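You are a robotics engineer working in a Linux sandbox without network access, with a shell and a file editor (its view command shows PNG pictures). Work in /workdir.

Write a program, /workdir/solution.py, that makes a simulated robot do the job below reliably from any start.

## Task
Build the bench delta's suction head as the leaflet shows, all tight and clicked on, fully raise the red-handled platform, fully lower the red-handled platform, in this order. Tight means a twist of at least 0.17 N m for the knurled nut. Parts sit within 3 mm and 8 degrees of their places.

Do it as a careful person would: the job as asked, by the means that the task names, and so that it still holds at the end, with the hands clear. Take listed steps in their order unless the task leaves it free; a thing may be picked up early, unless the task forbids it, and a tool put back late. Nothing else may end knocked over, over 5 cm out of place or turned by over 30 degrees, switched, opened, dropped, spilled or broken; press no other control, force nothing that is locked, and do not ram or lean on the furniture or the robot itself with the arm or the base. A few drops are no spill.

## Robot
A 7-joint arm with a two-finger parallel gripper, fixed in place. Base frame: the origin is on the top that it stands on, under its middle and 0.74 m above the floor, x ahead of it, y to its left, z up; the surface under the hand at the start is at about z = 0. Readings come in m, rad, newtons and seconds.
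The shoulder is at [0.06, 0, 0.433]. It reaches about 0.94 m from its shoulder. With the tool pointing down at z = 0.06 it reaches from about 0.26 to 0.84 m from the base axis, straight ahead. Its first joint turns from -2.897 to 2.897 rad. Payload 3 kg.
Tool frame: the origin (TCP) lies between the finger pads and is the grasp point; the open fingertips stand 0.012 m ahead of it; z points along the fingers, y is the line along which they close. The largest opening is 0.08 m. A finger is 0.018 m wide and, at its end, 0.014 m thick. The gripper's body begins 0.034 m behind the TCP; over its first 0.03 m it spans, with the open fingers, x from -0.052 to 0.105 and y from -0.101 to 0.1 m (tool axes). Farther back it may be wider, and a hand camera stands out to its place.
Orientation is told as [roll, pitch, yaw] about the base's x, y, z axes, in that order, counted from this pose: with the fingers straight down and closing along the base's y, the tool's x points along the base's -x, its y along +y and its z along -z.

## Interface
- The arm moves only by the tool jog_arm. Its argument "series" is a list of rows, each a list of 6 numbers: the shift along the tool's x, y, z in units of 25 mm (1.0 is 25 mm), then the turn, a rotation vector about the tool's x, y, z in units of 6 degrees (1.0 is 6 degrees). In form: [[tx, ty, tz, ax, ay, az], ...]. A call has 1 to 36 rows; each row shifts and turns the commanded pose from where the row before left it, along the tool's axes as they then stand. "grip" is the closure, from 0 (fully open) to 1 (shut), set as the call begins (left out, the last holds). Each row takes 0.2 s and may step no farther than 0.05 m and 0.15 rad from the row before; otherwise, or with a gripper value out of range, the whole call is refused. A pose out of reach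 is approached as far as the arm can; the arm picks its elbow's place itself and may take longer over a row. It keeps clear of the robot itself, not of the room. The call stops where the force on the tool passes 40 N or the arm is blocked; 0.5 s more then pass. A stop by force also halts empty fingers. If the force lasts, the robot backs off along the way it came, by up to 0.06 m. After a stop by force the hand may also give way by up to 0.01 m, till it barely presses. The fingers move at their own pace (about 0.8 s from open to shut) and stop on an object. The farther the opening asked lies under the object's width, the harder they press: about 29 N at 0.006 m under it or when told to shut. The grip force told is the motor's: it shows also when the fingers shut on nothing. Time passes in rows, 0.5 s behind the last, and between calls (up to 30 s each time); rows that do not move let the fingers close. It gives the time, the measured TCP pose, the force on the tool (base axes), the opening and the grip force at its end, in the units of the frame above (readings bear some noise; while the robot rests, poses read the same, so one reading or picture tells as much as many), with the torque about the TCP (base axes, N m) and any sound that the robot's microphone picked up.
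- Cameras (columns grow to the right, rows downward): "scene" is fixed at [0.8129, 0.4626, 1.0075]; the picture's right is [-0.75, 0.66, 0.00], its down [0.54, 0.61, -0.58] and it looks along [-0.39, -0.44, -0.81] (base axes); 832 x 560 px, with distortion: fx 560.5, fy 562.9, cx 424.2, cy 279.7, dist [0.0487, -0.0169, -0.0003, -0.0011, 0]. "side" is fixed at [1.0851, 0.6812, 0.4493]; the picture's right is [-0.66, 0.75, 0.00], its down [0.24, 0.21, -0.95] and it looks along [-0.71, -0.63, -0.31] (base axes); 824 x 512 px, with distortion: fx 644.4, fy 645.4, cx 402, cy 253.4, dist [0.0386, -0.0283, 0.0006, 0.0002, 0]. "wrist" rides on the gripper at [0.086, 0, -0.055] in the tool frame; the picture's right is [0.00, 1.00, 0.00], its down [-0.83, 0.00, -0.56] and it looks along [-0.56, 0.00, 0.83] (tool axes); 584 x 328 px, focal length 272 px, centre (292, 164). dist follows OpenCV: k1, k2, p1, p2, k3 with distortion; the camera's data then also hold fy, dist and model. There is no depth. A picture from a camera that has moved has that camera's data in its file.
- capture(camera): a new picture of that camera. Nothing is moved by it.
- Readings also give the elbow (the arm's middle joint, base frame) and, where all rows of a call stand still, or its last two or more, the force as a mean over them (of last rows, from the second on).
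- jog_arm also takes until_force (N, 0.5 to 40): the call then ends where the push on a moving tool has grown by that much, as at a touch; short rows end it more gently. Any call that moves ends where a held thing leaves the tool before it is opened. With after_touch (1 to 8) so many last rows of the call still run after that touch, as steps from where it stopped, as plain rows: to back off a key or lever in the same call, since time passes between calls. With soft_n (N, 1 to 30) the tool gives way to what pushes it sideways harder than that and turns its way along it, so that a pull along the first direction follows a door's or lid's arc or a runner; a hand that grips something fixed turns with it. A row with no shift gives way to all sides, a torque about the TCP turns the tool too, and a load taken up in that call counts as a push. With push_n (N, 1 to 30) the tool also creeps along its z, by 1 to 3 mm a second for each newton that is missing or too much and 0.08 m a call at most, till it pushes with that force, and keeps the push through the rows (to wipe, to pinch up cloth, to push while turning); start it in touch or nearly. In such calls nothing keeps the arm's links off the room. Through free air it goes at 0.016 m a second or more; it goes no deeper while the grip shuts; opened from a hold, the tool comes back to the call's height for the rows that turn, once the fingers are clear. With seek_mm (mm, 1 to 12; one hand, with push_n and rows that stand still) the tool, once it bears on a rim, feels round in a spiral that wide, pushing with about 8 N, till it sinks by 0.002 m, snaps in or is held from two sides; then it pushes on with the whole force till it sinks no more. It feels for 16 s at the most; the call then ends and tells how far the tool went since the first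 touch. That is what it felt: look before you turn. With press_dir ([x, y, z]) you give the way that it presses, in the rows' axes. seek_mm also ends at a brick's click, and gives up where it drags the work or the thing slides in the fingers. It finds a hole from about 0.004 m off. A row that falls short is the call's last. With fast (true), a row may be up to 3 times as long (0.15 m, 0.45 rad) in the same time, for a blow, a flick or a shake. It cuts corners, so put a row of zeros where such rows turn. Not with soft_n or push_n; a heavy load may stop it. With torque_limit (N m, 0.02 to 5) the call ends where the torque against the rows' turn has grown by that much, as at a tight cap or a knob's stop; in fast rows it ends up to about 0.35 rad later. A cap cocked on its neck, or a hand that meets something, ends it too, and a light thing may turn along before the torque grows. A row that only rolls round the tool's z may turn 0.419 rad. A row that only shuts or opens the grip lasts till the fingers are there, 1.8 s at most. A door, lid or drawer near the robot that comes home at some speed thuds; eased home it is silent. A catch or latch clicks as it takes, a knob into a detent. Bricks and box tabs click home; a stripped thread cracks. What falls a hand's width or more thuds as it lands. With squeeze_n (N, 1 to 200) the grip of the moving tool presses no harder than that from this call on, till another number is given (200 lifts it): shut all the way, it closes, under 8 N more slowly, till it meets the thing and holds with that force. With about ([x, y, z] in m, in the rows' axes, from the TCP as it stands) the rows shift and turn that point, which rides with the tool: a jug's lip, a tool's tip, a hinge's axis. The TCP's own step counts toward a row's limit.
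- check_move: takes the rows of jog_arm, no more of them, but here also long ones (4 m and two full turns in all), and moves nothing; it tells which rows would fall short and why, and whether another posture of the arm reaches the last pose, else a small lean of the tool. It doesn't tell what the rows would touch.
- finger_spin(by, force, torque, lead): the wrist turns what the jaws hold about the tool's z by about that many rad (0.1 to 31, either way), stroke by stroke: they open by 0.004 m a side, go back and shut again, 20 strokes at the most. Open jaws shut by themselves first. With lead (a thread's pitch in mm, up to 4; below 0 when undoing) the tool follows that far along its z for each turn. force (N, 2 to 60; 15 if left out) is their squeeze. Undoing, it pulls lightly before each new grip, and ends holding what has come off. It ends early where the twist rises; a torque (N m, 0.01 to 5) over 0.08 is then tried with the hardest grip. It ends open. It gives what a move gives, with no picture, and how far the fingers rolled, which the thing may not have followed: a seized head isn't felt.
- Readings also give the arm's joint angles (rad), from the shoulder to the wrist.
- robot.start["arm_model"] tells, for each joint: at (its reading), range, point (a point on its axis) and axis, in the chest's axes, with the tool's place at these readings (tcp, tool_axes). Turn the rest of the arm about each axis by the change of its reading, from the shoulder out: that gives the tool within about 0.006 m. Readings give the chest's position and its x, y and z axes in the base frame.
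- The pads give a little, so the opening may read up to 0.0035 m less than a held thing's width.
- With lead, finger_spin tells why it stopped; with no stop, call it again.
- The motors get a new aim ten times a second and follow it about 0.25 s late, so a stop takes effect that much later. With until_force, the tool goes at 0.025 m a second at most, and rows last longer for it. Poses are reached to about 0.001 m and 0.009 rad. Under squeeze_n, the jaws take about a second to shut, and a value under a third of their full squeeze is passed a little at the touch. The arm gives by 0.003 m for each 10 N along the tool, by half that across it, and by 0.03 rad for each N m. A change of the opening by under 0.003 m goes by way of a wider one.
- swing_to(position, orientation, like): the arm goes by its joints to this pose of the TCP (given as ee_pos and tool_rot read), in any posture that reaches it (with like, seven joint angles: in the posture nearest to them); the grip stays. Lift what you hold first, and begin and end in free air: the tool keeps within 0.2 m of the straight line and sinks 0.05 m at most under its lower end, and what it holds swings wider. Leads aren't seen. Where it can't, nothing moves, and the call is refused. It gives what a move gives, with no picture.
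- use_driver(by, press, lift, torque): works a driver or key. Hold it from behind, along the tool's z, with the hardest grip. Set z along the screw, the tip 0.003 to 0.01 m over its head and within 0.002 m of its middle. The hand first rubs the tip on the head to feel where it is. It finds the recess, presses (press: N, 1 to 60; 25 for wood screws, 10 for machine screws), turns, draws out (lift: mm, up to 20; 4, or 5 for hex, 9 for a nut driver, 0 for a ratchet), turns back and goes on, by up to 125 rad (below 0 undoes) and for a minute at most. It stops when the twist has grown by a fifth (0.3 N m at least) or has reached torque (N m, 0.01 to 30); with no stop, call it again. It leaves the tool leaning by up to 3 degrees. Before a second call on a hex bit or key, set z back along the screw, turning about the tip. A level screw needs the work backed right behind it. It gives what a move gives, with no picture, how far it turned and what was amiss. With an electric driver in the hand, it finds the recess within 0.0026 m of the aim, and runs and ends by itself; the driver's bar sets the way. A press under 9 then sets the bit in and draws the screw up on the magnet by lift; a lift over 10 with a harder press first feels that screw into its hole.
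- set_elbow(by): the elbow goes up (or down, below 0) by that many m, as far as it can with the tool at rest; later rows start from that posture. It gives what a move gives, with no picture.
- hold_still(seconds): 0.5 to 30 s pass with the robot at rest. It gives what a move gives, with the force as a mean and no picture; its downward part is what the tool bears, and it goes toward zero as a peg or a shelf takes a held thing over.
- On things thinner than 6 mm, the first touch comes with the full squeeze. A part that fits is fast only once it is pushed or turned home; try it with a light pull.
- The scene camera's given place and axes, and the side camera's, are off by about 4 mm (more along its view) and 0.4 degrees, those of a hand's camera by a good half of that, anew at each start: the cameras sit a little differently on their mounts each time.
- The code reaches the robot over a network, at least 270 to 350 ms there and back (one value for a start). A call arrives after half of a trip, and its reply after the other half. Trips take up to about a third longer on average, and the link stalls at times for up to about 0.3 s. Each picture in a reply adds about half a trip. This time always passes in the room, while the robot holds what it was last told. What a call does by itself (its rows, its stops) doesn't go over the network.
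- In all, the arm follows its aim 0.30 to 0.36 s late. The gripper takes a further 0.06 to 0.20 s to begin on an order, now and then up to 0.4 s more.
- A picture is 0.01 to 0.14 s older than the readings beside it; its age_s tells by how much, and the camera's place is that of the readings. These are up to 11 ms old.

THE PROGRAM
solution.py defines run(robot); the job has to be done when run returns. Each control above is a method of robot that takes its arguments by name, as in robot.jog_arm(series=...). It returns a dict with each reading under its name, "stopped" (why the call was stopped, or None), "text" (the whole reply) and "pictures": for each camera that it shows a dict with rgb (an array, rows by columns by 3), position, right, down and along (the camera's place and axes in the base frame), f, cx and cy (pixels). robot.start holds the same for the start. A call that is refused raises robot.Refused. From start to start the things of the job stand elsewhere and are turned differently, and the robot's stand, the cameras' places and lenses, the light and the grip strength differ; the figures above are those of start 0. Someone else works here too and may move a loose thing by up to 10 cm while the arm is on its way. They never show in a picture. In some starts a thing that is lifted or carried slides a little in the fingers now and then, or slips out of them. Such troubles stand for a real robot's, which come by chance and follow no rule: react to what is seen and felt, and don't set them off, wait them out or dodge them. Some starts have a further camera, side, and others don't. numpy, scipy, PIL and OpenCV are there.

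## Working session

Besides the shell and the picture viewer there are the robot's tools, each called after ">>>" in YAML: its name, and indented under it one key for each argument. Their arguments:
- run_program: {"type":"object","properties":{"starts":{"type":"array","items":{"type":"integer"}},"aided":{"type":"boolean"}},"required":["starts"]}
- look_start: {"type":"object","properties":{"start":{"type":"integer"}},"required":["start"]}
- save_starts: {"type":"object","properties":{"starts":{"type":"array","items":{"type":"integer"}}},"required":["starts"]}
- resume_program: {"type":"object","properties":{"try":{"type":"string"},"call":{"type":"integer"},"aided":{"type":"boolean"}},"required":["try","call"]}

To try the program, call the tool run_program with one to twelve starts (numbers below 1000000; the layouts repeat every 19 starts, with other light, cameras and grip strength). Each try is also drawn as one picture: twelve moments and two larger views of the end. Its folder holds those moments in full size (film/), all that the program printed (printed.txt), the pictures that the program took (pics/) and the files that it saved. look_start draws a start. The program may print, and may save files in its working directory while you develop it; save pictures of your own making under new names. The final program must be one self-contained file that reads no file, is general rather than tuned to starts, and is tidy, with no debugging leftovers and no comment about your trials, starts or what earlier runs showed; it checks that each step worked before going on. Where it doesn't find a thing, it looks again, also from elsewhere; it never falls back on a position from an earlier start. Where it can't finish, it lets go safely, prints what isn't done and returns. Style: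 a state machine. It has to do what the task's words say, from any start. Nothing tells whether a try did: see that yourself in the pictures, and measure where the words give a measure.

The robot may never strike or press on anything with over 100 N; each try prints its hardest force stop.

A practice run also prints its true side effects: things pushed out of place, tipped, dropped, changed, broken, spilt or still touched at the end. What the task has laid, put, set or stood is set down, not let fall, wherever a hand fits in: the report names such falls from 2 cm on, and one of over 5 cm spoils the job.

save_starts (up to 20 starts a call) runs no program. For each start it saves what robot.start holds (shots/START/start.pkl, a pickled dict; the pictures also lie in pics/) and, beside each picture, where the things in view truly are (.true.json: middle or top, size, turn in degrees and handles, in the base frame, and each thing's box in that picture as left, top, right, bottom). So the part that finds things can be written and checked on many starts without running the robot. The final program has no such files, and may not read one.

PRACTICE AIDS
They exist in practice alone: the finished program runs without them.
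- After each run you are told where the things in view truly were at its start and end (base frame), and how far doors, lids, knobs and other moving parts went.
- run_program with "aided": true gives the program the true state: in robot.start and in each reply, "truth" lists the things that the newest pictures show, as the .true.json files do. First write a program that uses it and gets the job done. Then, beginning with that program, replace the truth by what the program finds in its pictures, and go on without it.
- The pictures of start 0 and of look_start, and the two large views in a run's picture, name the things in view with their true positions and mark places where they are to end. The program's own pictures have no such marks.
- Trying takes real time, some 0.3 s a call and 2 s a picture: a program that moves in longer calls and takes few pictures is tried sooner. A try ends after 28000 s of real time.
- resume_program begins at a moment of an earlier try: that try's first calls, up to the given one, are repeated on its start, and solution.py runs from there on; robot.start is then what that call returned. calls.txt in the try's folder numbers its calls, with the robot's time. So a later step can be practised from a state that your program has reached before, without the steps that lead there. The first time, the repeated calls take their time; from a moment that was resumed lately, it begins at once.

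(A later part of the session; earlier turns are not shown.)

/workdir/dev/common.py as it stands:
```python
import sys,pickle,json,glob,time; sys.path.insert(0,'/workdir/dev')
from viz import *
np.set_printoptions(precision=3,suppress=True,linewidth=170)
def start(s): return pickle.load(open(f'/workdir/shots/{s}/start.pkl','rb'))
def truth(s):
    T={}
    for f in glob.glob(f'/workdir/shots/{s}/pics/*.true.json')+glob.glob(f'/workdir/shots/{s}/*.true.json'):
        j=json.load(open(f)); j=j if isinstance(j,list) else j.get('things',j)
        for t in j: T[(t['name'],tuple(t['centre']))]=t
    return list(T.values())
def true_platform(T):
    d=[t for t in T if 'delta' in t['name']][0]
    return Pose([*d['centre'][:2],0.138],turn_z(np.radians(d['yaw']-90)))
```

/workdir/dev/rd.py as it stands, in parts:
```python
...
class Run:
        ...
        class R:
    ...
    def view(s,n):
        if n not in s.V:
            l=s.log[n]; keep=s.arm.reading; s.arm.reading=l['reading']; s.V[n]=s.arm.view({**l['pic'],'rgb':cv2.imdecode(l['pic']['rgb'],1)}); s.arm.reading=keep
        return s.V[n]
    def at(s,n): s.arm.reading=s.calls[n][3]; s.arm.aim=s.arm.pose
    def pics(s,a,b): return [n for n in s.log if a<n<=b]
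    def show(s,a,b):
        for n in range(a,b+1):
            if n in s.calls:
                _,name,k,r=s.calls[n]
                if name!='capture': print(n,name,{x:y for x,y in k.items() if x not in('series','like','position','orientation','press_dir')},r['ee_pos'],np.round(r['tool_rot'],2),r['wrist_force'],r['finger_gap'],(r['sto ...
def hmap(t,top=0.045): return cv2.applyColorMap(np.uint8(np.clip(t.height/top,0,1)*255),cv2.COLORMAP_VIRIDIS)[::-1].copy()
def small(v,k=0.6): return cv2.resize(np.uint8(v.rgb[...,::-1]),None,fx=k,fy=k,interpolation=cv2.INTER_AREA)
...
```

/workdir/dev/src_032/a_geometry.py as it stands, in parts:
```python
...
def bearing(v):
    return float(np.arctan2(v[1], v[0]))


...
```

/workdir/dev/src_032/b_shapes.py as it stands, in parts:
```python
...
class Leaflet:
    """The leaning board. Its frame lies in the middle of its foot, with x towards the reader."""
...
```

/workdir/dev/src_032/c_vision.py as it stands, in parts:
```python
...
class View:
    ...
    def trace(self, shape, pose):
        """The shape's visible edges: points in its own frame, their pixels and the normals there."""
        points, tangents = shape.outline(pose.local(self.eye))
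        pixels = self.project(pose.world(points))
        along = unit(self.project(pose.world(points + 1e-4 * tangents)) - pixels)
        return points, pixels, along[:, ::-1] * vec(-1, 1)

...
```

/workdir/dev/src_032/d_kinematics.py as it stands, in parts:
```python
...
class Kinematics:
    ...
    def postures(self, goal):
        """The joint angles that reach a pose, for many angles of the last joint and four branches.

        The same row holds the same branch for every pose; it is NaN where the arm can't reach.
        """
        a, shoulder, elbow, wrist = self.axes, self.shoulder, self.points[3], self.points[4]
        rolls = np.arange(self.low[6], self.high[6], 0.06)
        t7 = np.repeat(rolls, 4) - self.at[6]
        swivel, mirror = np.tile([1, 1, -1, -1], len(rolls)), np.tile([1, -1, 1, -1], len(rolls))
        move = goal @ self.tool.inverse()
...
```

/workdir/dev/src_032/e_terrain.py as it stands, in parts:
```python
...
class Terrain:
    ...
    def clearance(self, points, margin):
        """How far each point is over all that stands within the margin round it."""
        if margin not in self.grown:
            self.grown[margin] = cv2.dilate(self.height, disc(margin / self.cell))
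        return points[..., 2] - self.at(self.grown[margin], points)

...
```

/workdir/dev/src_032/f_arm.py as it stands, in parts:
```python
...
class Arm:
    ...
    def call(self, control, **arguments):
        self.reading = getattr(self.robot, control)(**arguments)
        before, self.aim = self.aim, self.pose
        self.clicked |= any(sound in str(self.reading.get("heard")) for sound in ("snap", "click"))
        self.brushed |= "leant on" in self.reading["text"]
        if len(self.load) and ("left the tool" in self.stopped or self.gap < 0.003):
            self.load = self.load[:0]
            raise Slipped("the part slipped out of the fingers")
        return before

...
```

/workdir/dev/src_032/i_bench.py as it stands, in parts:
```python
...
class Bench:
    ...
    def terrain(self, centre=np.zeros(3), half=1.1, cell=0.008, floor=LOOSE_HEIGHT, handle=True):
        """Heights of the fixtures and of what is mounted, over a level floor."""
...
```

```bash
cd /workdir; grep -v REFUSED runs/032_start177/log.txt | grep -n "^[A-Z_]*: \|^   #\|^>> \(PICK\|SET\|MEAS\|SEARCH\|TIGH\)\|set down\|grasp lean" | sed -n 13,120p | cut -c1-230
```

```text
78:>> PICK [('filter', 2)] t 320.7 call 163
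80:grasp lean 0 opening 0.012 tips 0.0014 lack 0.0
92:>> PICK [('nut', 3)] t 377.9 call 191
94:grasp lean 0 opening 0.012 tips 0.0165 lack 0.0
103:>> TIGHTEN [('nut', 3)] t 414.1 call 212
106:   #219 finger_spin {'by': 11.282587162802749, 'force': 15, 'torque': 0.26, 'lead': 1.25} the twist at the wrist rose to the torque asked for  [0.4499, 0.3661, 0.1831] [0.2, -0.2, 0.0] 0.0347
113:>> PICK [('nut', 0)] t 641.5 call 229
115:grasp lean 0 opening 0.012 tips 0.0112 lack 0.0
117:MOUNT: the part slipped out of the fingers
118:>> SEARCH [('nut', 0)] t 664.1 call 240
119:   #241 swing_to {} the held thing left the tool; the commanded pose is now the measured one  [0.129, 0.4553, 0.0694] [-0.1, -0.5, 0.0] 0.0002
120:SEARCH: the held thing left the tool; the commanded pose is now the measured one
121:>> MEASURE [('nut', 0)] t 665.3 call 241
123:>> SETTLE [('nut', 0)] t 706.2 call 260
124:>> SEARCH [('nut', 0)] t 706.2 call 260
128:>> PICK [('nut', 0)] t 755.0 call 285
130:grasp lean 20 opening 0.012 tips 0.0129 lack 0.0
139:>> TIGHTEN [('nut', 0)] t 803.1 call 308
142:   #318 finger_spin {'by': 18.319754706843806, 'force': 15, 'torque': 0.26, 'lead': 1.25} the twist at the wrist rose to the torque asked for  [0.4848, 0.4054, 0.1832] [0.9, -0.3, -0.2] 0.0345
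149:>> PICK [('nut', 1)] t 1048.8 call 328
151:grasp lean 0 opening 0.012 tips 0.0114 lack 0.0
160:>> TIGHTEN [('nut', 1)] t 1083.2 call 346
163:   #353 finger_spin {'by': 13.795861285674585, 'force': 15, 'torque': 0.26, 'lead': 1.25} the twist at the wrist rose to the torque asked for  [0.3985, 0.3756, 0.184] [1.3, 0.6, 0.2] 0.0344
183:>> PICK [('nut', 2)] t 1367.9 call 389
185:grasp lean 0 opening 0.012 tips 0.0087 lack 0.0
186:>> SET_DOWN [('nut', 2)] t 1394.6 call 400
188:set down [0.36 0.11 0.  ] left 0.0077 lean 0 tilt 90
238:>> SEARCH [('nut', 2)] t 1577.9 call 480
386:   #723 swing_to {} the force on the tool passed its limit at 47 N (the readings are from after the stop); the  [0.628, 0.1961, 0.2816] [-0.6, -4.5, 5.5] 0.031
387:FETCH: the force on the tool passed its limit at 47 N (the readings are from after the stop); the commanded pose is now the measured one
388:>> MEASURE [('nut', 2)] t 2089.1 call 723
390:>> SETTLE [('nut', 2)] t 2127.9 call 742
414:>> PICK [('nut', 2)] t 2184.3 call 773
416:grasp lean 0 opening 0.012 tips 0.0036 lack 0.0
425:>> TIGHTEN [('nut', 2)] t 2225.8 call 795
428:   #802 finger_spin {'by': 20.833028829715644, 'force': 15, 'torque': 0.26, 'lead': 1.25} the twist at the wrist rose to the torque asked for  [0.4662, 0.3175, 0.1846] [0.4, -0.2, 0.9] 0.0348
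443:>> PICK [('muffler', 3)] t 2493.1 call 826
445:grasp lean 0 opening 0.012 tips 0.001 lack 0.0076
447:grasp lean 0 opening 0.012 tips 0.001 lack 0.0076
448:PICK: the fingers met something beside the part
478:>> PICK [('muffler', 3)] t 2643.9 call 890
480:grasp lean 20 opening 0.012 tips 0.0012 lack 0.0075
482:grasp lean 40 opening 0.012 tips 0.0012 lack 0.0075
483:PICK: the fingers met something beside the part
493:   #913 swing_to {} the force on the tool passed its limit at 49 N (the readings are from after the stop); the thud, thud [0.7067, 0.3402, 0.2807] [3.6, 0.9, 2.3] 0.0374
494:FETCH: the force on the tool passed its limit at 49 N (the readings are from after the stop); the commanded pose is now the measured one
495:>> MEASURE [('muffler', 3)] t 2695.5 call 913
497:>> SETTLE [('muffler', 3)] t 2736.6 call 931
542:>> PICK [('muffler', 3)] t 2868.4 call 991
544:grasp lean 20 opening 0.012 tips 0.0012 lack 0.0075
546:grasp lean 20 opening 0.012 tips 0.0012 lack 0.0075
547:PICK: the fingers met something beside the part
597:>> SEARCH [('muffler', 3)] t 3054.1 call 1076
615:>> PICK [('muffler', 3)] t 3116.7 call 1103
617:grasp lean 30 opening 0.012 tips 0.0009 lack 0.0078
619:grasp lean 20 opening 0.012 tips 0.0009 lack 0.0156
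620:PICK: the fingers met something beside the part
681:>> PICK [('muffler', 3)] t 3355.7 call 1207
683:grasp lean 20 opening 0.012 tips 0.0012 lack 0.0075
685:grasp lean 0 opening 0.012 tips 0.0012 lack 0.0075
686:PICK: the fingers met something beside the part
688:>> SEARCH [('muffler', 3)] t 3388.6 call 1221
717:>> PICK [('muffler', 3)] t 3518.7 call 1284
719:grasp lean 20 opening 0.012 tips 0.0012 lack 0.0075
721:grasp lean 20 opening 0.012 tips 0.0012 lack 0.0075
722:PICK: the fingers met something beside the part
724:>> SEARCH [('muffler', 3)] t 3546.8 call 1297
737:>> PICK [('muffler', 3)] t 3662.9 call 1354
739:grasp lean 40 opening 0.012 tips 0.0011 lack 0.0075
741:PICK: the muffler is no longer where it was
747:>> PICK [('muffler', 3)] t 3711.4 call 1373
749:grasp lean 20 opening 0.012 tips 0.0016 lack 0.0071
751:grasp lean 30 opening 0.005 tips 0.0048 lack 0.0038
752:>> SET_DOWN [('muffler', 3)] t 3742.0 call 1388
754:set down [0.35 0.18 0.  ] left 0.0021 lean 45 tilt 1
762:>> PICK [('muffler', 3)] t 3791.5 call 1408
764:grasp lean 25 opening 0.012 tips 0.0018 lack 0.0
765:>> SET_DOWN [('muffler', 3)] t 3811.4 call 1418
767:set down [0.35 0.18 0.  ] left 0.0036 lean 50 tilt 6
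771:>> PICK [('muffler', 3)] t 3846.7 call 1432
773:grasp lean 0 opening 0.012 tips 0.0036 lack 0.0
775:   #1445 swing_to {} the held thing left the tool; the commanded pose is now the measured one thud [0.4466, 0.3634, 0.231] [0.5, 0.4, 0.3] 0.0
776:MOUNT: the part slipped out of the fingers
782:CHECK: there is no muffler on the stud
783:>> SEARCH [('muffler', 3)] t 3887.7 call 1453
789:>> PICK [('muffler', 3)] t 3918.3 call 1469
791:grasp lean 0 opening 0.012 tips 0.0044 lack 0.0
795:   #1489 jog_arm {'until_force': 6} stopped in row 8: the force on the tool changed by as much as was asked; the commanded pos snap [0.4471, 0.3668, 0.2037] [-2.3, 2.4, 0.4] 0.0149
807:>> PICK [('cup', 0)] t 3976.7 call 1501
809:grasp lean 15 opening 0.012 tips 0.0032 lack 0.0
815:   #1519 jog_arm {'push_n': 12, 'seek_mm': 4} stopped in row 3: it sank and bears again, or is held from two sides; the commanded pose i snap [0.4809, 0.4068, 0.2045] [1.2, 0.9, 1.1] 0.0271
822:>> PICK [('cup', 1)] t 4029.8 call 1528
824:grasp lean 0 opening 0.012 tips 0.0115 lack 0.005
826:grasp lean 0 opening 0.012 tips 0.025 lack 0.0
830:   #1548 jog_arm {'until_force': 6} stopped in row 8: the force on the tool changed by as much as was asked; the commanded pos snap [0.3965, 0.377, 0.2166] [-2.1, 1.8, 0.5] 0.0276
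839:>> PICK [('cup', 2)] t 4080.5 call 1556
841:grasp lean 20 opening 0.012 tips 0.0115 lack 0.0
847:   #1576 jog_arm {'push_n': 12, 'seek_mm': 4} stopped in row 3: it sank and bears again, or is held from two sides; the commanded pose i snap [0.4637, 0.3176, 0.2046] [0.5, 1.4, 0.6] 0.0268
```

```bash
cd /workdir; grep -v REFUSED runs/032_start151/log.txt | grep -n "^[A-Z_]*: \|^   #\|^>> \(PICK\|SET\|MEAS\|SEARCH\|TIGH\)\|set down" | cut -c1-230 | head -50; grep -B6 -A14 "slipped" runs/032_start151/log.txt | cut -c1-200 | tail -50
```

```text
2:>> MEASURE [('gasket', 3)] t 25.1 call 13
4:>> SETTLE [('gasket', 3)] t 55.0 call 23
8:>> PICK [('gasket', 3)] t 63.3 call 27
22:>> PICK [('manifold', 3)] t 115.0 call 52
36:>> PICK [('ejector', 3)] t 167.5 call 78
50:>> PICK [('filter', 0)] t 216.6 call 104
64:>> PICK [('filter', 1)] t 265.1 call 129
78:>> PICK [('filter', 2)] t 315.1 call 155
92:>> PICK [('nut', 3)] t 366.2 call 180
103:>> TIGHTEN [('nut', 3)] t 403.0 call 200
106:   #209 finger_spin {'by': 29.174684447819374, 'force': 15, 'torque': 0.26, 'lead': 1.25} the twist at the wrist rose to the torque asked for  [0.3602, -0.185, 0.1879] [-0.3, 0.5, 1.1] 0.0346
113:>> PICK [('nut', 0)] t 617.2 call 220
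124:>> TIGHTEN [('nut', 0)] t 656.5 call 242
129:   #252 finger_spin {'by': 12.084420412290832, 'force': 15, 'torque': 0.26, 'lead': 1.25} the twist at the wrist rose to the torque asked for  [0.386, -0.1396, 0.1848] [-0.4, -1.2, 0.0] 0.0367
136:>> PICK [('nut', 1)] t 997.0 call 263
144:   #286 jog_arm {'push_n': 8, 'seek_mm': 4} stopped in row 3: it sank and bears again, or is held from two sides; the commanded pose i  [0.3082, -0.18, 0.2051] [0.6, -0.3, 1.5] 0.0217
146:MOUNT: the nut did not go home on its stud
152:   #292 jog_arm {'push_n': 8, 'seek_mm': 4} stopped in row 3: it sank and bears again, or is held from two sides; the commanded pose i  [0.3043, -0.1995, 0.1872] [-0.1, 0.3, 1.5] 0.0217
159:CHECK: there is no nut on the stud
160:>> SEARCH [('nut', 1)] t 1092.9 call 303
171:>> PICK [('nut', 1)] t 1161.2 call 333
174:>> SET_DOWN [('nut', 1)] t 1179.5 call 341
176:set down [0.49 0.34 0.  ] left 0.0041 lean 5 tilt 1
180:>> PICK [('nut', 1)] t 1206.9 call 355
191:>> TIGHTEN [('nut', 1)] t 1247.3 call 375
197:   #390 finger_spin {'by': 16.608313833460194, 'force': 15, 'torque': 0.26, 'lead': 1.25} the twist at the wrist rose to the torque asked for  [0.3083, -0.1848, 0.1859] [0.2, 0.7, 0.5] 0.0367
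245:>> SEARCH [('nut', 2)] t 1756.9 call 454
258:>> PICK [('nut', 2)] t 1815.9 call 478
259:PICK: the hand can't get at the nut
298:>> PICK [('nut', 2)] t 1940.2 call 534
299:PICK: the hand can't get at the nut
309:>> SEARCH [('nut', 2)] t 1971.4 call 546
393:>> PICK [('nut', 2)] t 2291.1 call 702
394:PICK: the hand can't get at the nut
396:>> SEARCH [('nut', 2)] t 2291.1 call 702
496:>> PICK [('nut', 2)] t 2710.2 call 892
497:PICK: the hand can't get at the nut
503:>> PICK [('nut', 2)] t 2740.8 call 902
504:PICK: the hand can't get at the nut
506:>> SEARCH [('nut', 2)] t 2740.8 call 902
```

```bash
cd /workdir; grep -v REFUSED runs/032_start151/log.txt | sed -n 130,160p | cut -c1-220; cat src/h_parts.py
```

```text
spin {'stopped': 'the twist at the wrist rose to the torque asked for', 'ee_pos': [0.386, -0.1396, 0.1848], 'tool_rot': [0.0, 0.0, -1.091], 'fingers rolled': 5.463, 'strokes': 4}
pushed down 0.1 0.0217 [1.2, -0.5, 0.0] [-0.7, 1.0, 0.7]
over seat [0.62 0.62 0.41 0.31 0.29 0.31 0.37 0.37 0.34] 0.0
>> FETCH [('nut', 1)] t 983.5 call 257
examine nut 1 [(0.9, array([ 0.5196, -0.1582,  0.0036]), 0)]
examine nut 2 [(0.83, array([ 0.5192, -0.158 ,  0.0061]), 0)]
>> PICK [('nut', 1)] t 997.0 call 263
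hover 0.79 [-0.2 -0.3  0. ] 1.0
grasp lean 25 opening 0.012 tips 0.0031 lack 0.0
>> MOUNT [('nut', 1)] t 1019.9 call 274
in hand [0.45 0.46] [(array([ 0.1, -0.2, -0. ]), 0.1), (array([ 2.5, -0. ,  1.2]), 19.5)]
platform [0.79 0.71] [array([-0.1,  0.1,  0.1]), array([-0.1,  0.1,  0.1])]
  mount sunk 1.3 of 20.0 aside [-0.1  0.6] False [0.0, 0.7, 1.3]
  mount sunk 1.3 of 20.0 aside [-0.1  0.6] False [0.0, 0.7, 1.3]
   #286 jog_arm {'push_n': 8, 'seek_mm': 4} stopped in row 3: it sank and bears again, or is held from two sides; the commanded pose i  [0.3082, -0.18, 0.2051] [0.6, -0.3, 1.5] 0.0217
  mount sunk 11.1 of 20.0 aside [0.  2.1] False [0.6, -0.3, 1.5]
MOUNT: the nut did not go home on its stud
>> MOUNT [('nut', 1)] t 1046.3 call 287
in hand [0.29 0.48] [(array([-0.2,  0.1, -0.3]), 0.1), (array([-2.6,  0. , -0.2]), 11.8)]
platform [0.33 0.43] [array([ 0.1,  0.2, -0.1]), array([-0.2, -8.2, -0.4])]
  mount sunk 0.1 of 20.0 aside [-0.4  0.2] False [-0.7, 0.0, 1.8]
  mount sunk 0.1 of 20.0 aside [-0.4  0.2] False [-0.7, 0.0, 1.8]
   #292 jog_arm {'push_n': 8, 'seek_mm': 4} stopped in row 3: it sank and bears again, or is held from two sides; the commanded pose i  [0.3043, -0.1995, 0.1872] [-0.1, 0.3, 1.5] 0.0217
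  mount sunk 27.7 of 20.0 aside [-3.7 -8.7] False [-0.1, 0.3, 1.5]
>> CHECK [('nut', 1)] t 1074.3 call 294
over seat [0.12 0.18 0.18 0.14 0.13 0.09 0.09 0.12 0.07] 1.6
platform [0.27 0.66] [array([0.6, 0.3, 0.1]), array([0.4, 8.3, 0.4])]
over seat [0.15 0.12 0.17 0.17 0.15 0.12 0.15 0.19 0.14] 10.9
pressed nut -4.5
CHECK: there is no nut on the stud
>> SEARCH [('nut', 1)] t 1092.9 call 303
from g_finding import *  #dev

# --------------------------------------------------------- finding the parts

FACE_AREAS = {"gasket": 38e-4, "manifold": 42e-4, "ejector": 6.5e-4, "filter": 3e-4,
              "nut": 4.8e-4, "muffler": 2.6e-4, "cup": 7.5e-4}
PALE = ("nut", "muffler", "pedestal")
PEG_HEIGHT = 0.0155
LOOSE_HEIGHT = 0.042        # nothing that lies loose on the table is taller


class Part:
    """A part on the table, with the close pictures that show it."""

    def __init__(self, kind, pose, views):
        self.kind, self.shape, self.pose, self.views = kind, SHAPES[kind], pose, views
        self.glimpses = []      # pictures from just over a grasp

    @property
    def standing(self):
        """It rests on one of its ends, the right one or not."""
        return is_star(self.kind) or np.sin(self.pose.tilt) < 0.01

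    @property
    def highest_grip(self):
        """The fingertips have to get under this height to hold it."""
        return self.pose.p[2] + max(self.shape.height / 2 - 0.001, 0.003) * abs(self.pose.axis[2]) - 0.003

    @property
    def upright(self):
        return self.pose.tilt < (0.35 if is_star(self.kind) else 0.01)

    def hides(self, view, patch, z):
        """The cells of a patch, at the height z, that it covers in a picture."""
        outlines = [view.on_level(view.project(self.pose.world(piece)), z) for piece in self.shape.pieces()]
        return grown(np.any([patch.footprint(outline) for outline in outlines], axis=0), disc(1))

    def pegs_beside(self):
        """The places of the pale pegs that its pictures show hard by it, even half hidden."""
        patch = Terrain(self.pose.p, self.shape.radius + 0.009, 0.0007)
        grid = patch.grid(PEG_HEIGHT - 0.001)
        for view in self.views + self.glimpses:
            tone, shown = view.tones_at(grid)
            shown &= ~self.hides(view, patch, PEG_HEIGHT - 0.001)
            if shown.any():
                pale = coloured("grey", tone) & (tone[..., 0] > np.median(tone[shown][:, 0]) + 0.3)
                for blob in blobs(opened(pale & shown, disc(1))):
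                    yield grid[blob[:, 1], blob[:, 0]].mean(axis=0)


def is_star(kind):
    return isinstance(SHAPES[kind], Star)


def grown(mask, kernel):
    return cv2.dilate(np.uint8(mask), kernel) > 0


def opened(mask, kernel):
    return cv2.morphologyEx(np.uint8(mask), cv2.MORPH_OPEN, kernel) > 0


def closed(mask, kernel):
    return cv2.morphologyEx(np.uint8(mask), cv2.MORPH_CLOSE, kernel) > 0


def median_tones(tone, size):
    return cv2.medianBlur(np.uint8(np.clip(128 + 64 * tone, 0, 255)), size // 2 * 2 + 1) / 64 - 2


def sightings(view, patch, shown):
    """The patches of colour that may be parts, each as (doubt, kind, place)."""
    grid = patch.grid(0.012)
    tone = view.tones_at(grid)[0]
    odd = np.linalg.norm(tone - median_tones(tone, int(0.07 / patch.cell)), axis=-1) > 0.17
    rough = np.abs(tone - median_tones(tone, int(0.014 / patch.cell)))[..., 0]
    inner = cv2.erode(np.uint8(shown), disc(1)) > 0
    smallest = disc(0.005 / patch.cell)
    found = []
    for kind, area in FACE_AREAS.items():
        mask = coloured(kind, tone) & shown & (odd | (kind not in PALE + ("cup",)))
        for blob in blobs(opened(closed(mask, smallest), smallest)):
            cells = blob[:, 1], blob[:, 0]
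            doubt = abs(np.log(len(blob) * patch.cell ** 2 / area))
            if doubt > 1.2:
                continue
            if kind in PALE:
                light, middle = tone[cells][:, 0], np.argsort(flat(blob - blob.mean(axis=0)))
                dull = np.median(light) < 0.35
                if dull and (kind == "muffler" or np.percentile(rough[cells][middle[:len(blob) // 2]], 70) < 0.04):
                    continue
                pierced = np.median(light) - light[middle[:9]].mean() > 0.15
                doubt += 0.5 * dull + 0.7 * (not dull and pierced != (kind == "nut"))
            found.append((doubt + (not inner[cells].all()), kind, grid[cells].mean(axis=0)))
    return found


def relief(tone, own, cell):
    """Heights for a picture laid onto the table: bare table, mat, peg or something taller.

    The cells marked own belong to a part that is left out; they take the height of the ground nearby.
    """
    table = is_table(tone) & ~coloured("ejector", tone)
    light = (tone - median_tones(tone, int(0.07 / cell)))[..., 0]
    grey, dark = (np.abs(tone[..., 2]) < 0.08) & (np.abs(tone[..., 1] - 0.1) < 0.3), light < -0.6
    bulky = grown(opened(dark, disc(0.004 / cell)), disc(0.012 / cell))
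    flat_grey = np.where(dark, ~bulky, grey & (light < 0.25))
    mat = opened(~table & flat_grey & ~own, disc(0.004 / cell))
    mat = closed(grown(mat, disc(1)), disc(0.016 / cell))
    height = np.where(mat, MAT_HEIGHT, 0.0)
    for blob in blobs(opened(~table & ~flat_grey & ~own, np.ones((2, 2), np.uint8))):
        small = len(blob) * cell ** 2 < 1e-4
        height[blob[:, 1], blob[:, 0]] = PEG_HEIGHT if small else LOOSE_HEIGHT - 0.004
    return np.maximum(height, PEG_HEIGHT * grown(height == PEG_HEIGHT, disc(1)))


def colour_share(kind, pose, views):
    """The share of the part's bulk that has its colour in the pictures."""
    points = pose.world(SHAPES[kind].hull() * 0.8)
    shares = [view.tones_at(points) for view in views]
    return np.mean([coloured(kind, tone)[shown].mean() for tone, shown in shares if shown.any()] or [0.0])


def open_end_signs(pose, views):
    """How much speaks for the muffler's open end being at the pose's foot: its hole, and the groove near it."""
    signs = 0.0
    for view in views:
        eye = pose.local(view.eye)

        def light(radius, z, span):
            return view.tones_at(pose.world(ring(radius, z, 12, start=bearing(eye) - span / 2, span=span)[0]))[0][:, 0].mean()

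        if unit(eye)[2] < -0.35:
            signs += 3 * (light(0.006, -0.0107, 2 * np.pi) - light(0.002, -0.0107, 2 * np.pi) - 0.06)
        if flat(unit(eye)) > 0.45:
            side = np.array([light(0.0078, z, 1.4) for z in np.arange(-0.005, 0.0011, 0.0004)])
            signs += np.max((side[:-6] + side[6:]) / 2 - side[3:-3])
    return signs


def merit(kind, pose, views):
    """How well the pictures bear out that such a part lies there, from 0 to 1."""
    return support(SHAPES[kind], pose, views)[0] * min(1.0, 0.3 + colour_share(kind, pose, views))


def settle(kind, pose, views):
    """Fits a part as it can rest on the table: on one end, or else leaning or lying."""
    shape = SHAPES[kind]
    pose = fit(shape, pose, views, vec(0.003, 0.003, 0.003, 0.2, 0.2, 0.1 * is_star(kind)), (4, 4, 3, 3, 2, 1.5))
    if kind == "muffler":
        pose = max(pose, pose @ END_OVER_END, key=lambda option: open_end_signs(option, views))
    elif kind not in ("nut", "cup") and pose.axis[2] < 0:
        pose = pose @ END_OVER_END
    if np.sin(pose.tilt) > (0.07 if is_star(kind) else 0.25):
        return pose
    level = turn_onto(pose.axis, UP * np.sign(pose.axis[2])) @ pose.R
    spread = vec(0.003, 0.003, 0.003, 0, 0, 0.05 * is_star(kind))
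    return fit(shape, Pose(pose.p, level), views, spread, (2, 1.5))


def stance_scores(kind, pose, shifts, view, tint):
    """For each shift of a pose, how well the edges fit and how much of the part's colour (tint) it covers."""
    shape = SHAPES[kind]
    _, pixels, normals = view.trace(shape, pose)
    moved = (view.project(pose.p + shifts) - view.project(pose.p))[:, None]
    stride = len(pixels) // 80 + 1
    scores = view.agreement(pixels[::stride] + moved, normals[::stride], 1.3).mean(axis=1)
    if not (is_star(kind) or kind in PALE):
        cell = 0.22 * shape.radius * view.scale(pose.p)
        cells = np.round(view.project(pose.world(shape.hull())) / cell * 16).astype(np.int32)
        corner = cells.min(axis=0) // 16
        covered = cv2.fillConvexPoly(np.zeros((24, 24), np.uint8), cv2.convexHull(cells - 16 * corner), 1, shift=4)
        inside = (np.argwhere(covered)[:, ::-1] + corner) * cell
        scores += 0.008 * (2 * view.pick(tint, inside + moved) - 1).sum(axis=1)
    return scores


def locate(kind, place, views):
    """Tries every stance of a part near a place; gives the fitted poses with their merits, the best first."""
    shape, first = SHAPES[kind], views[0]
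    tints = [cv2.blur(np.float32(coloured(kind, tones(cv2.blur(view.rgb, (3, 3))) - view.cast)), (3, 3)) for view in views]
    level_shifts = box_points((-0.009, 0.009), (-0.009, 0.009), (0, 0), 0.0015)
    starts = []
    for family in shape.stances:
        rest = shape.rest_height(angle_between(family[0][:, 2], UP))
        middles = [first.on_level(first.project(place), rest + base) for base in shape.BASES]
        shifts = np.vstack([middle - middles[1] + level_shifts for middle in middles])
        scores = np.array([sum(stance_scores(kind, Pose(middles[1], R), shifts, view, tint)
                               for view, tint in zip(views, tints)) for R in family])
        starts += [Pose(middles[1] + shifts[scores[i].argmax()], family[i]) for i in np.argsort(-scores.max(axis=1))[:3]]
    found = []
    for pose in (settle(kind, start, views) for start in starts):
        lift = pose.p[2] - shape.rest_height(pose.tilt)
        if -0.005 < lift < shape.BASES[-1] + 0.004:
            found.append((merit(kind, pose, views), pose))
    return sorted(found, key=lambda item: -item[0])
```

```bash
cd /workdir/dev; cat > t81.py <<'EOF'
from rd import *
r=Run('032_start156'); r.show(58,66)
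P=r.pics(62,78)+r.pics(106,108)+r.pics(146,148); print(P)
I=[small(r.view(n),.75) for n in P[-6:]]
cv2.imwrite('/workdir/v/a.png',np.vstack([np.hstack(I[:3]),np.hstack(I[3:6])]))
EOF
python t81.py
```

```text
58 jog_arm {} [0.3204, -0.3182, 0.0523] [-0.   -0.    0.92] [0.2, 0.1, -0.5] 0.0312  
59 jog_arm {} [0.3219, -0.3174, 0.0511] [0.   0.01 0.93] [0.3, 0.6, -0.3] 0.0312  
60 jog_arm {} [0.322, -0.3166, 0.052] [-0.   -0.    0.92] [-0.1, -0.5, -1.0] 0.0312  
61 jog_arm {'until_force': 4} [0.3239, -0.317, 0.0364] [-0.   -0.    0.92] [0.3, 0.2, -0.2] 0.0312  
62 jog_arm {'grip': 1.0} [0.3238, -0.317, 0.0364] [-0.   -0.    0.92] [-0.2, 0.0, -0.2] 0.0193  
63 jog_arm {} [0.3228, -0.3171, 0.0604] [-0.   -0.    0.92] [-0.4, 0.3, 0.1] 0.0002  
64 jog_arm {'until_force': 15} [0.3228, -0.3171, 0.0604] [-0.   -0.    0.92] [0.1, -0.6, -0.2] 0.0002 stopped in row 1: the held thing left the tool; the commande 
65 swing_to {} [0.324, -0.3556, 0.2114] [ 0.    0.44 -0.93] [0.3, -0.1, -0.3] 0.0002  
[66, 68, 70, 72, 74, 76, 78, 108, 148]
```

View /workdir/v/a.png

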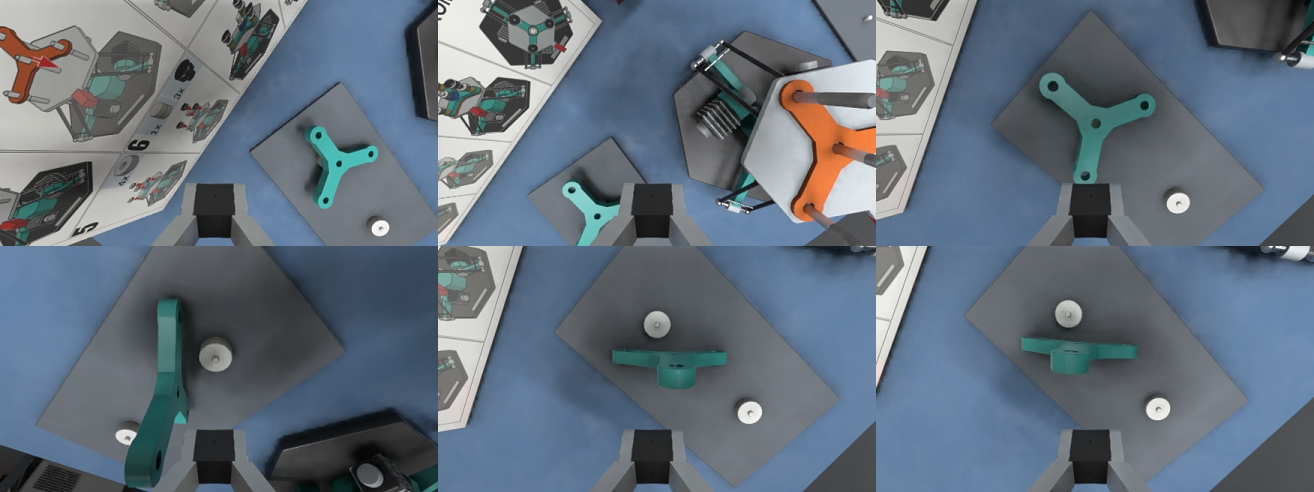

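View /workdir/runs/032_start177/film.png

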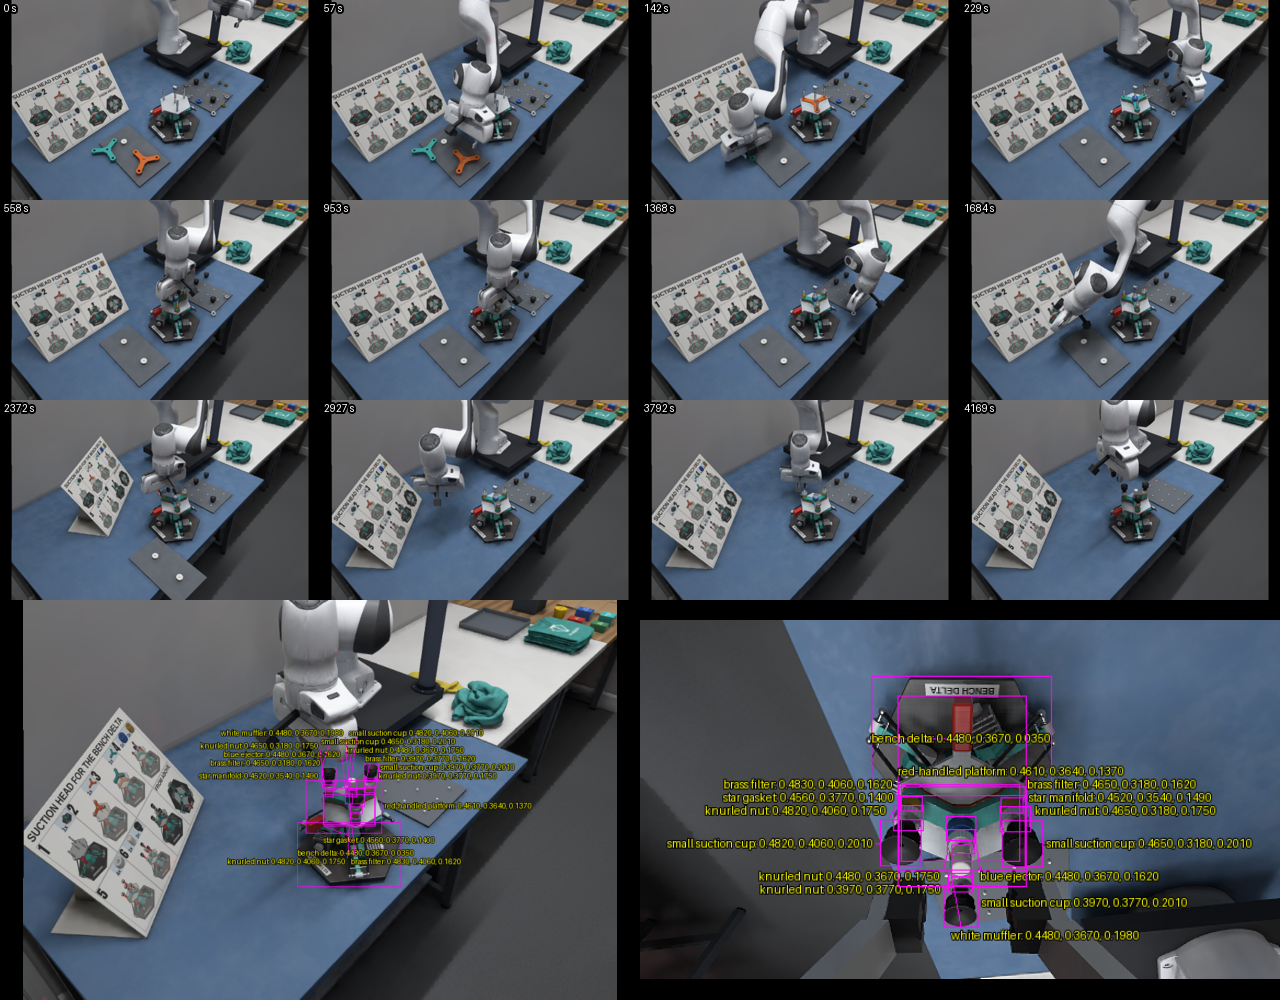

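```bash
cd /workdir/dev; cat > t82.py <<'EOF'
from rd import *
r=Run('032_start177'); b=r.bench
print(b.leaflet.p,np.degrees(bearing(b.leaflet.R[:,0])))
for n,c in r.calls.items():
    if 'leant on' in c[3]['text'] and c[1]!='capture': t=c[3]['text']; i=t.index('leant on'); print(n,c[1],c[3]['ee_pos'],t[max(0,i-60):i+80].replace('\n',' '))
r.show(708,724); r.show(908,913)
T=b.terrain()
for n in (719,721,723,913):
    if r.calls.get(n,[0,0])[1]!='swing_to': continue
    q0=np.array(r.calls[max(k for k in r.calls if k<n)][3]['joint angles']); q1=np.array(r.calls[n][2]['like']); qe=np.array(r.calls[n][3]['joint angles'])
    r.at(n); P=np.linspace(q0,q1,12); print(n,q0,q1,qe,r.calls[n][2]['position'],r.arm.clearance(P,T,0.016),sep='\n  ')
P=r.pics(690,724)[-9:]; print(P)
I=[]
for n in P:
    v=r.view(n); im=np.uint8(v.rgb[...,::-1]).copy()
    for p in v.trace(Leaflet(),b.leaflet)[1]: cv2.circle(im,tuple(int(x) for x in p),2,(0,0,255),-1)
    I.append(cv2.resize(im,None,fx=.75,fy=.75))
cv2.imwrite('/workdir/v/a.png',np.vstack([np.hstack(I[i:i+3]) for i in (0,3,6)]))
EOF
python t82.py; grep -v REFUSED ../runs/032_start177/log.txt | sed -n '170,196p;408,416p' | cut -c1-150
```

```text
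[0.728  0.1286 0.    ] 87.61350189773128
709 swing_to {} [0.7864, 0.1405, 0.1304] [ 0.    0.   -1.94] [0.5, 0.1, -0.4] 0.0243  
711 swing_to {} [0.4245, 0.1952, 0.1837] [-0.   -0.22 -0.81] [-0.2, -0.4, -0.4] 0.0243  
713 swing_to {} [0.5261, 0.2593, 0.1449] [-0.    0.39 -0.  ] [-0.6, -0.2, 0.0] 0.0243  
715 swing_to {} [0.5032, 0.2317, 0.2503] [0.   0.   1.57] [-0.2, -0.3, -0.7] 0.0243  
716 swing_to {} [0.5034, 0.2317, 0.1309] [-0.    0.    1.58] [0.4, 0.1, 1.0] 0.0243  
718 swing_to {} [0.6671, -0.02, 0.4204] [ 0.    0.08 -0.64] [0.4, -0.8, 0.8] 0.0243  
719 swing_to {} [0.6668, -0.0197, 0.2822] [-0.    0.08 -0.64] [0.5, 0.0, -0.4] 0.0243  
721 swing_to {} [0.7866, -0.0224, 0.2824] [ 0.    0.08 -0.62] [0.0, -0.3, -1.4] 0.0243  
723 swing_to {} [0.628, 0.1961, 0.2816] [-0.07  0.24  0.14] [-0.6, -4.5, 5.5] 0.031 the force on the tool passed its limit at 47 N (the readings 
724 swing_to {} [0.4429, 0.354, 0.3299] [-0.    0.44  0.75] [-0.4, -0.5, 0.0] 0.0269  
908 swing_to {} [0.6925, 0.2803, 0.1447] [-0.    0.38  0.42] [-0.7, -0.4, -0.3] 0.0374  
910 swing_to {} [0.7312, -0.0203, 0.33] [ 0.    0.08 -0.63] [-1.3, 0.8, 0.0] 0.0374  
911 swing_to {} [0.7313, -0.0219, 0.2817] [ 0.    0.08 -0.63] [0.0, -0.5, 0.4] 0.0374  
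913 swing_to {} [0.7067, 0.3402, 0.2807] [-0.01  0.3  -0.48] [3.6, 0.9, 2.3] 0.0374 the force on the tool passed its limit at 49 N (the readings thud, thud
719
  [ 0.112  0.229 -0.173  1.787  0.091  1.197  0.552]
  [-0.0193  0.3882 -0.0256  1.9278  0.0732  0.8964  0.5523]
  [-0.01   0.387 -0.035  1.929  0.075  0.899  0.552]
  [0.6672799327773394, -0.01951935060153806, 0.28197631165576387]
  [0.1505 0.1377 0.1248 0.112  0.0993 0.0866 0.0739 0.0613 0.0489 0.0365 0.0242 0.0121]
721
  [-0.01   0.387 -0.035  1.929  0.075  0.899  0.552]
  [-0.0216  0.7575 -0.0283  1.3127  0.0724  1.1427  0.5523]
  [-0.021  0.757 -0.028  1.311  0.073  1.145  0.548]
  [0.7867063161516132, -0.022391354027610194, 0.28197725609211677]
  [0.012  0.0129 0.0137 0.0142 0.0145 0.0146 0.0146 0.0144 0.0141 0.0135 0.0129 0.0121]
723
  [-0.021  0.757 -0.028  1.311  0.073  1.145  0.548]
  [ 0.4933  0.3572  0.0453  2.0366 -0.0165  1.1322  0.0123]
  [ 0.332  0.464  0.007  1.78  -0.028  1.147  0.202]
  [0.5013839752189888, 0.2627352882944661, 0.2500006075164909]
  [0.013  0.0097 0.0068 0.0484 0.0459 0.0938 0.1157 0.1632 0.1975 0.1229 0.1201 0.0859]
913
  [-0.007  0.567 -0.044  1.637  0.082  1.004  0.545]
  [ 0.6498  0.9598 -0.1998  1.0479  0.4758  1.409   0.7923]
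  [ 0.524  0.897 -0.171  1.07   0.367  1.403  0.777]
  [0.6571729039308167, 0.42091963661300735, 0.2500026919229718]
  [0.0126 0.009  0.0055 0.0443 0.066  0.1135 0.2075 0.2044 0.2015 0.1987 0.1961 0.1935]
[704, 706, 708, 710, 712, 714, 717, 720, 722]
examine nut 3 [(0.46, array([0.681 , 0.2748, 0.0186]), 21)]
examine nut 4 [(0.42, array([0.681 , 0.2746, 0.0188]), 20)]
>> FETCH [('nut', 2)] t 1311.4 call 367
examine nut 1 [(0.25, array([0.2365, 0.2455, 0.0097]), 41)]
>> FETCH [('nut', 2)] t 1321.5 call 370
examine nut 1 [(0.44, array([0.2325, 0.1964, 0.0108]), 87)]
examine nut 2 [(0.45, array([0.234 , 0.1966, 0.0079]), 76)]
examine nut 3 [(0.35, array([0.2335, 0.1965, 0.0093]), 40)]
>> FETCH [('nut', 2)] t 1338.0 call 377
examine nut 1 [(0.6, array([0.2711, 0.4638, 0.0184]), 58)]
examine nut 2 [(0.62, array([0.2727, 0.4665, 0.0102]), 43)]
examine nut 3 [(0.63, array([0.2727, 0.4665, 0.0104]), 44)]
examine nut 4 [(0.64, array([0.2727, 0.4664, 0.0104]), 44)]
>> PICK [('nut', 2)] t 1367.9 call 389
hover 0.6 [ 0.4 -0.1  0. ] 1.0
grasp lean 0 opening 0.012 tips 0.0087 lack 0.0
>> SET_DOWN [('nut', 2)] t 1394.6 call 400
in hand [0.33 0.28] [(array([-0.2,  0.1, -0.2]), 0.0), (array([-0.8,  0.1,  4.2]), 0.0)]
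set down [0.36 0.11 0.  ] left 0.0077 lean 0 tilt 90
>> FETCH [('nut', 2)] t 1421.6 call 410
examine nut 1 [(0.52, array([0.3605, 0.1107, 0.02  ]), 81)]
examine nut 2 [(0.53, array([0.3616, 0.112 , 0.011 ]), 83)]
examine nut 3 [(0.5, array([0.3613, 0.1127, 0.01  ]), 83)]
examine nut 4 [(0.5, array([0.3609, 0.1126, 0.011 ]), 84)]
>> FETCH [('nut', 2)] t 1443.3 call 420
examine nut 1 [(0.23, array([0.2386, 0.4369, 0.0118]), 85)]
>> FETCH [('nut', 2)] t 1453.7 call 423
examine nut 2 [(0.33, array([0.4882, 0.0872, 0.019 ]), 89)]
>> FETCH [('nut', 2)] t 2174.4 call 767
examine nut 1 [(0.39, array([ 0.3496, -0.0199,  0.0157]), 82)]
>> FETCH [('nut', 2)] t 2177.4 call 769
examine nut 1 [(0.89, array([0.3448, 0.0955, 0.0051]), 0)]
examine nut 2 [(0.85, array([0.3446, 0.0955, 0.0065]), 0)]
>> PICK [('nut', 2)] t 2184.3 call 773
hover 0.83 [-0.2  0.1  0. ] 1.0
grasp lean 0 opening 0.012 tips 0.0036 lack 0.0
```

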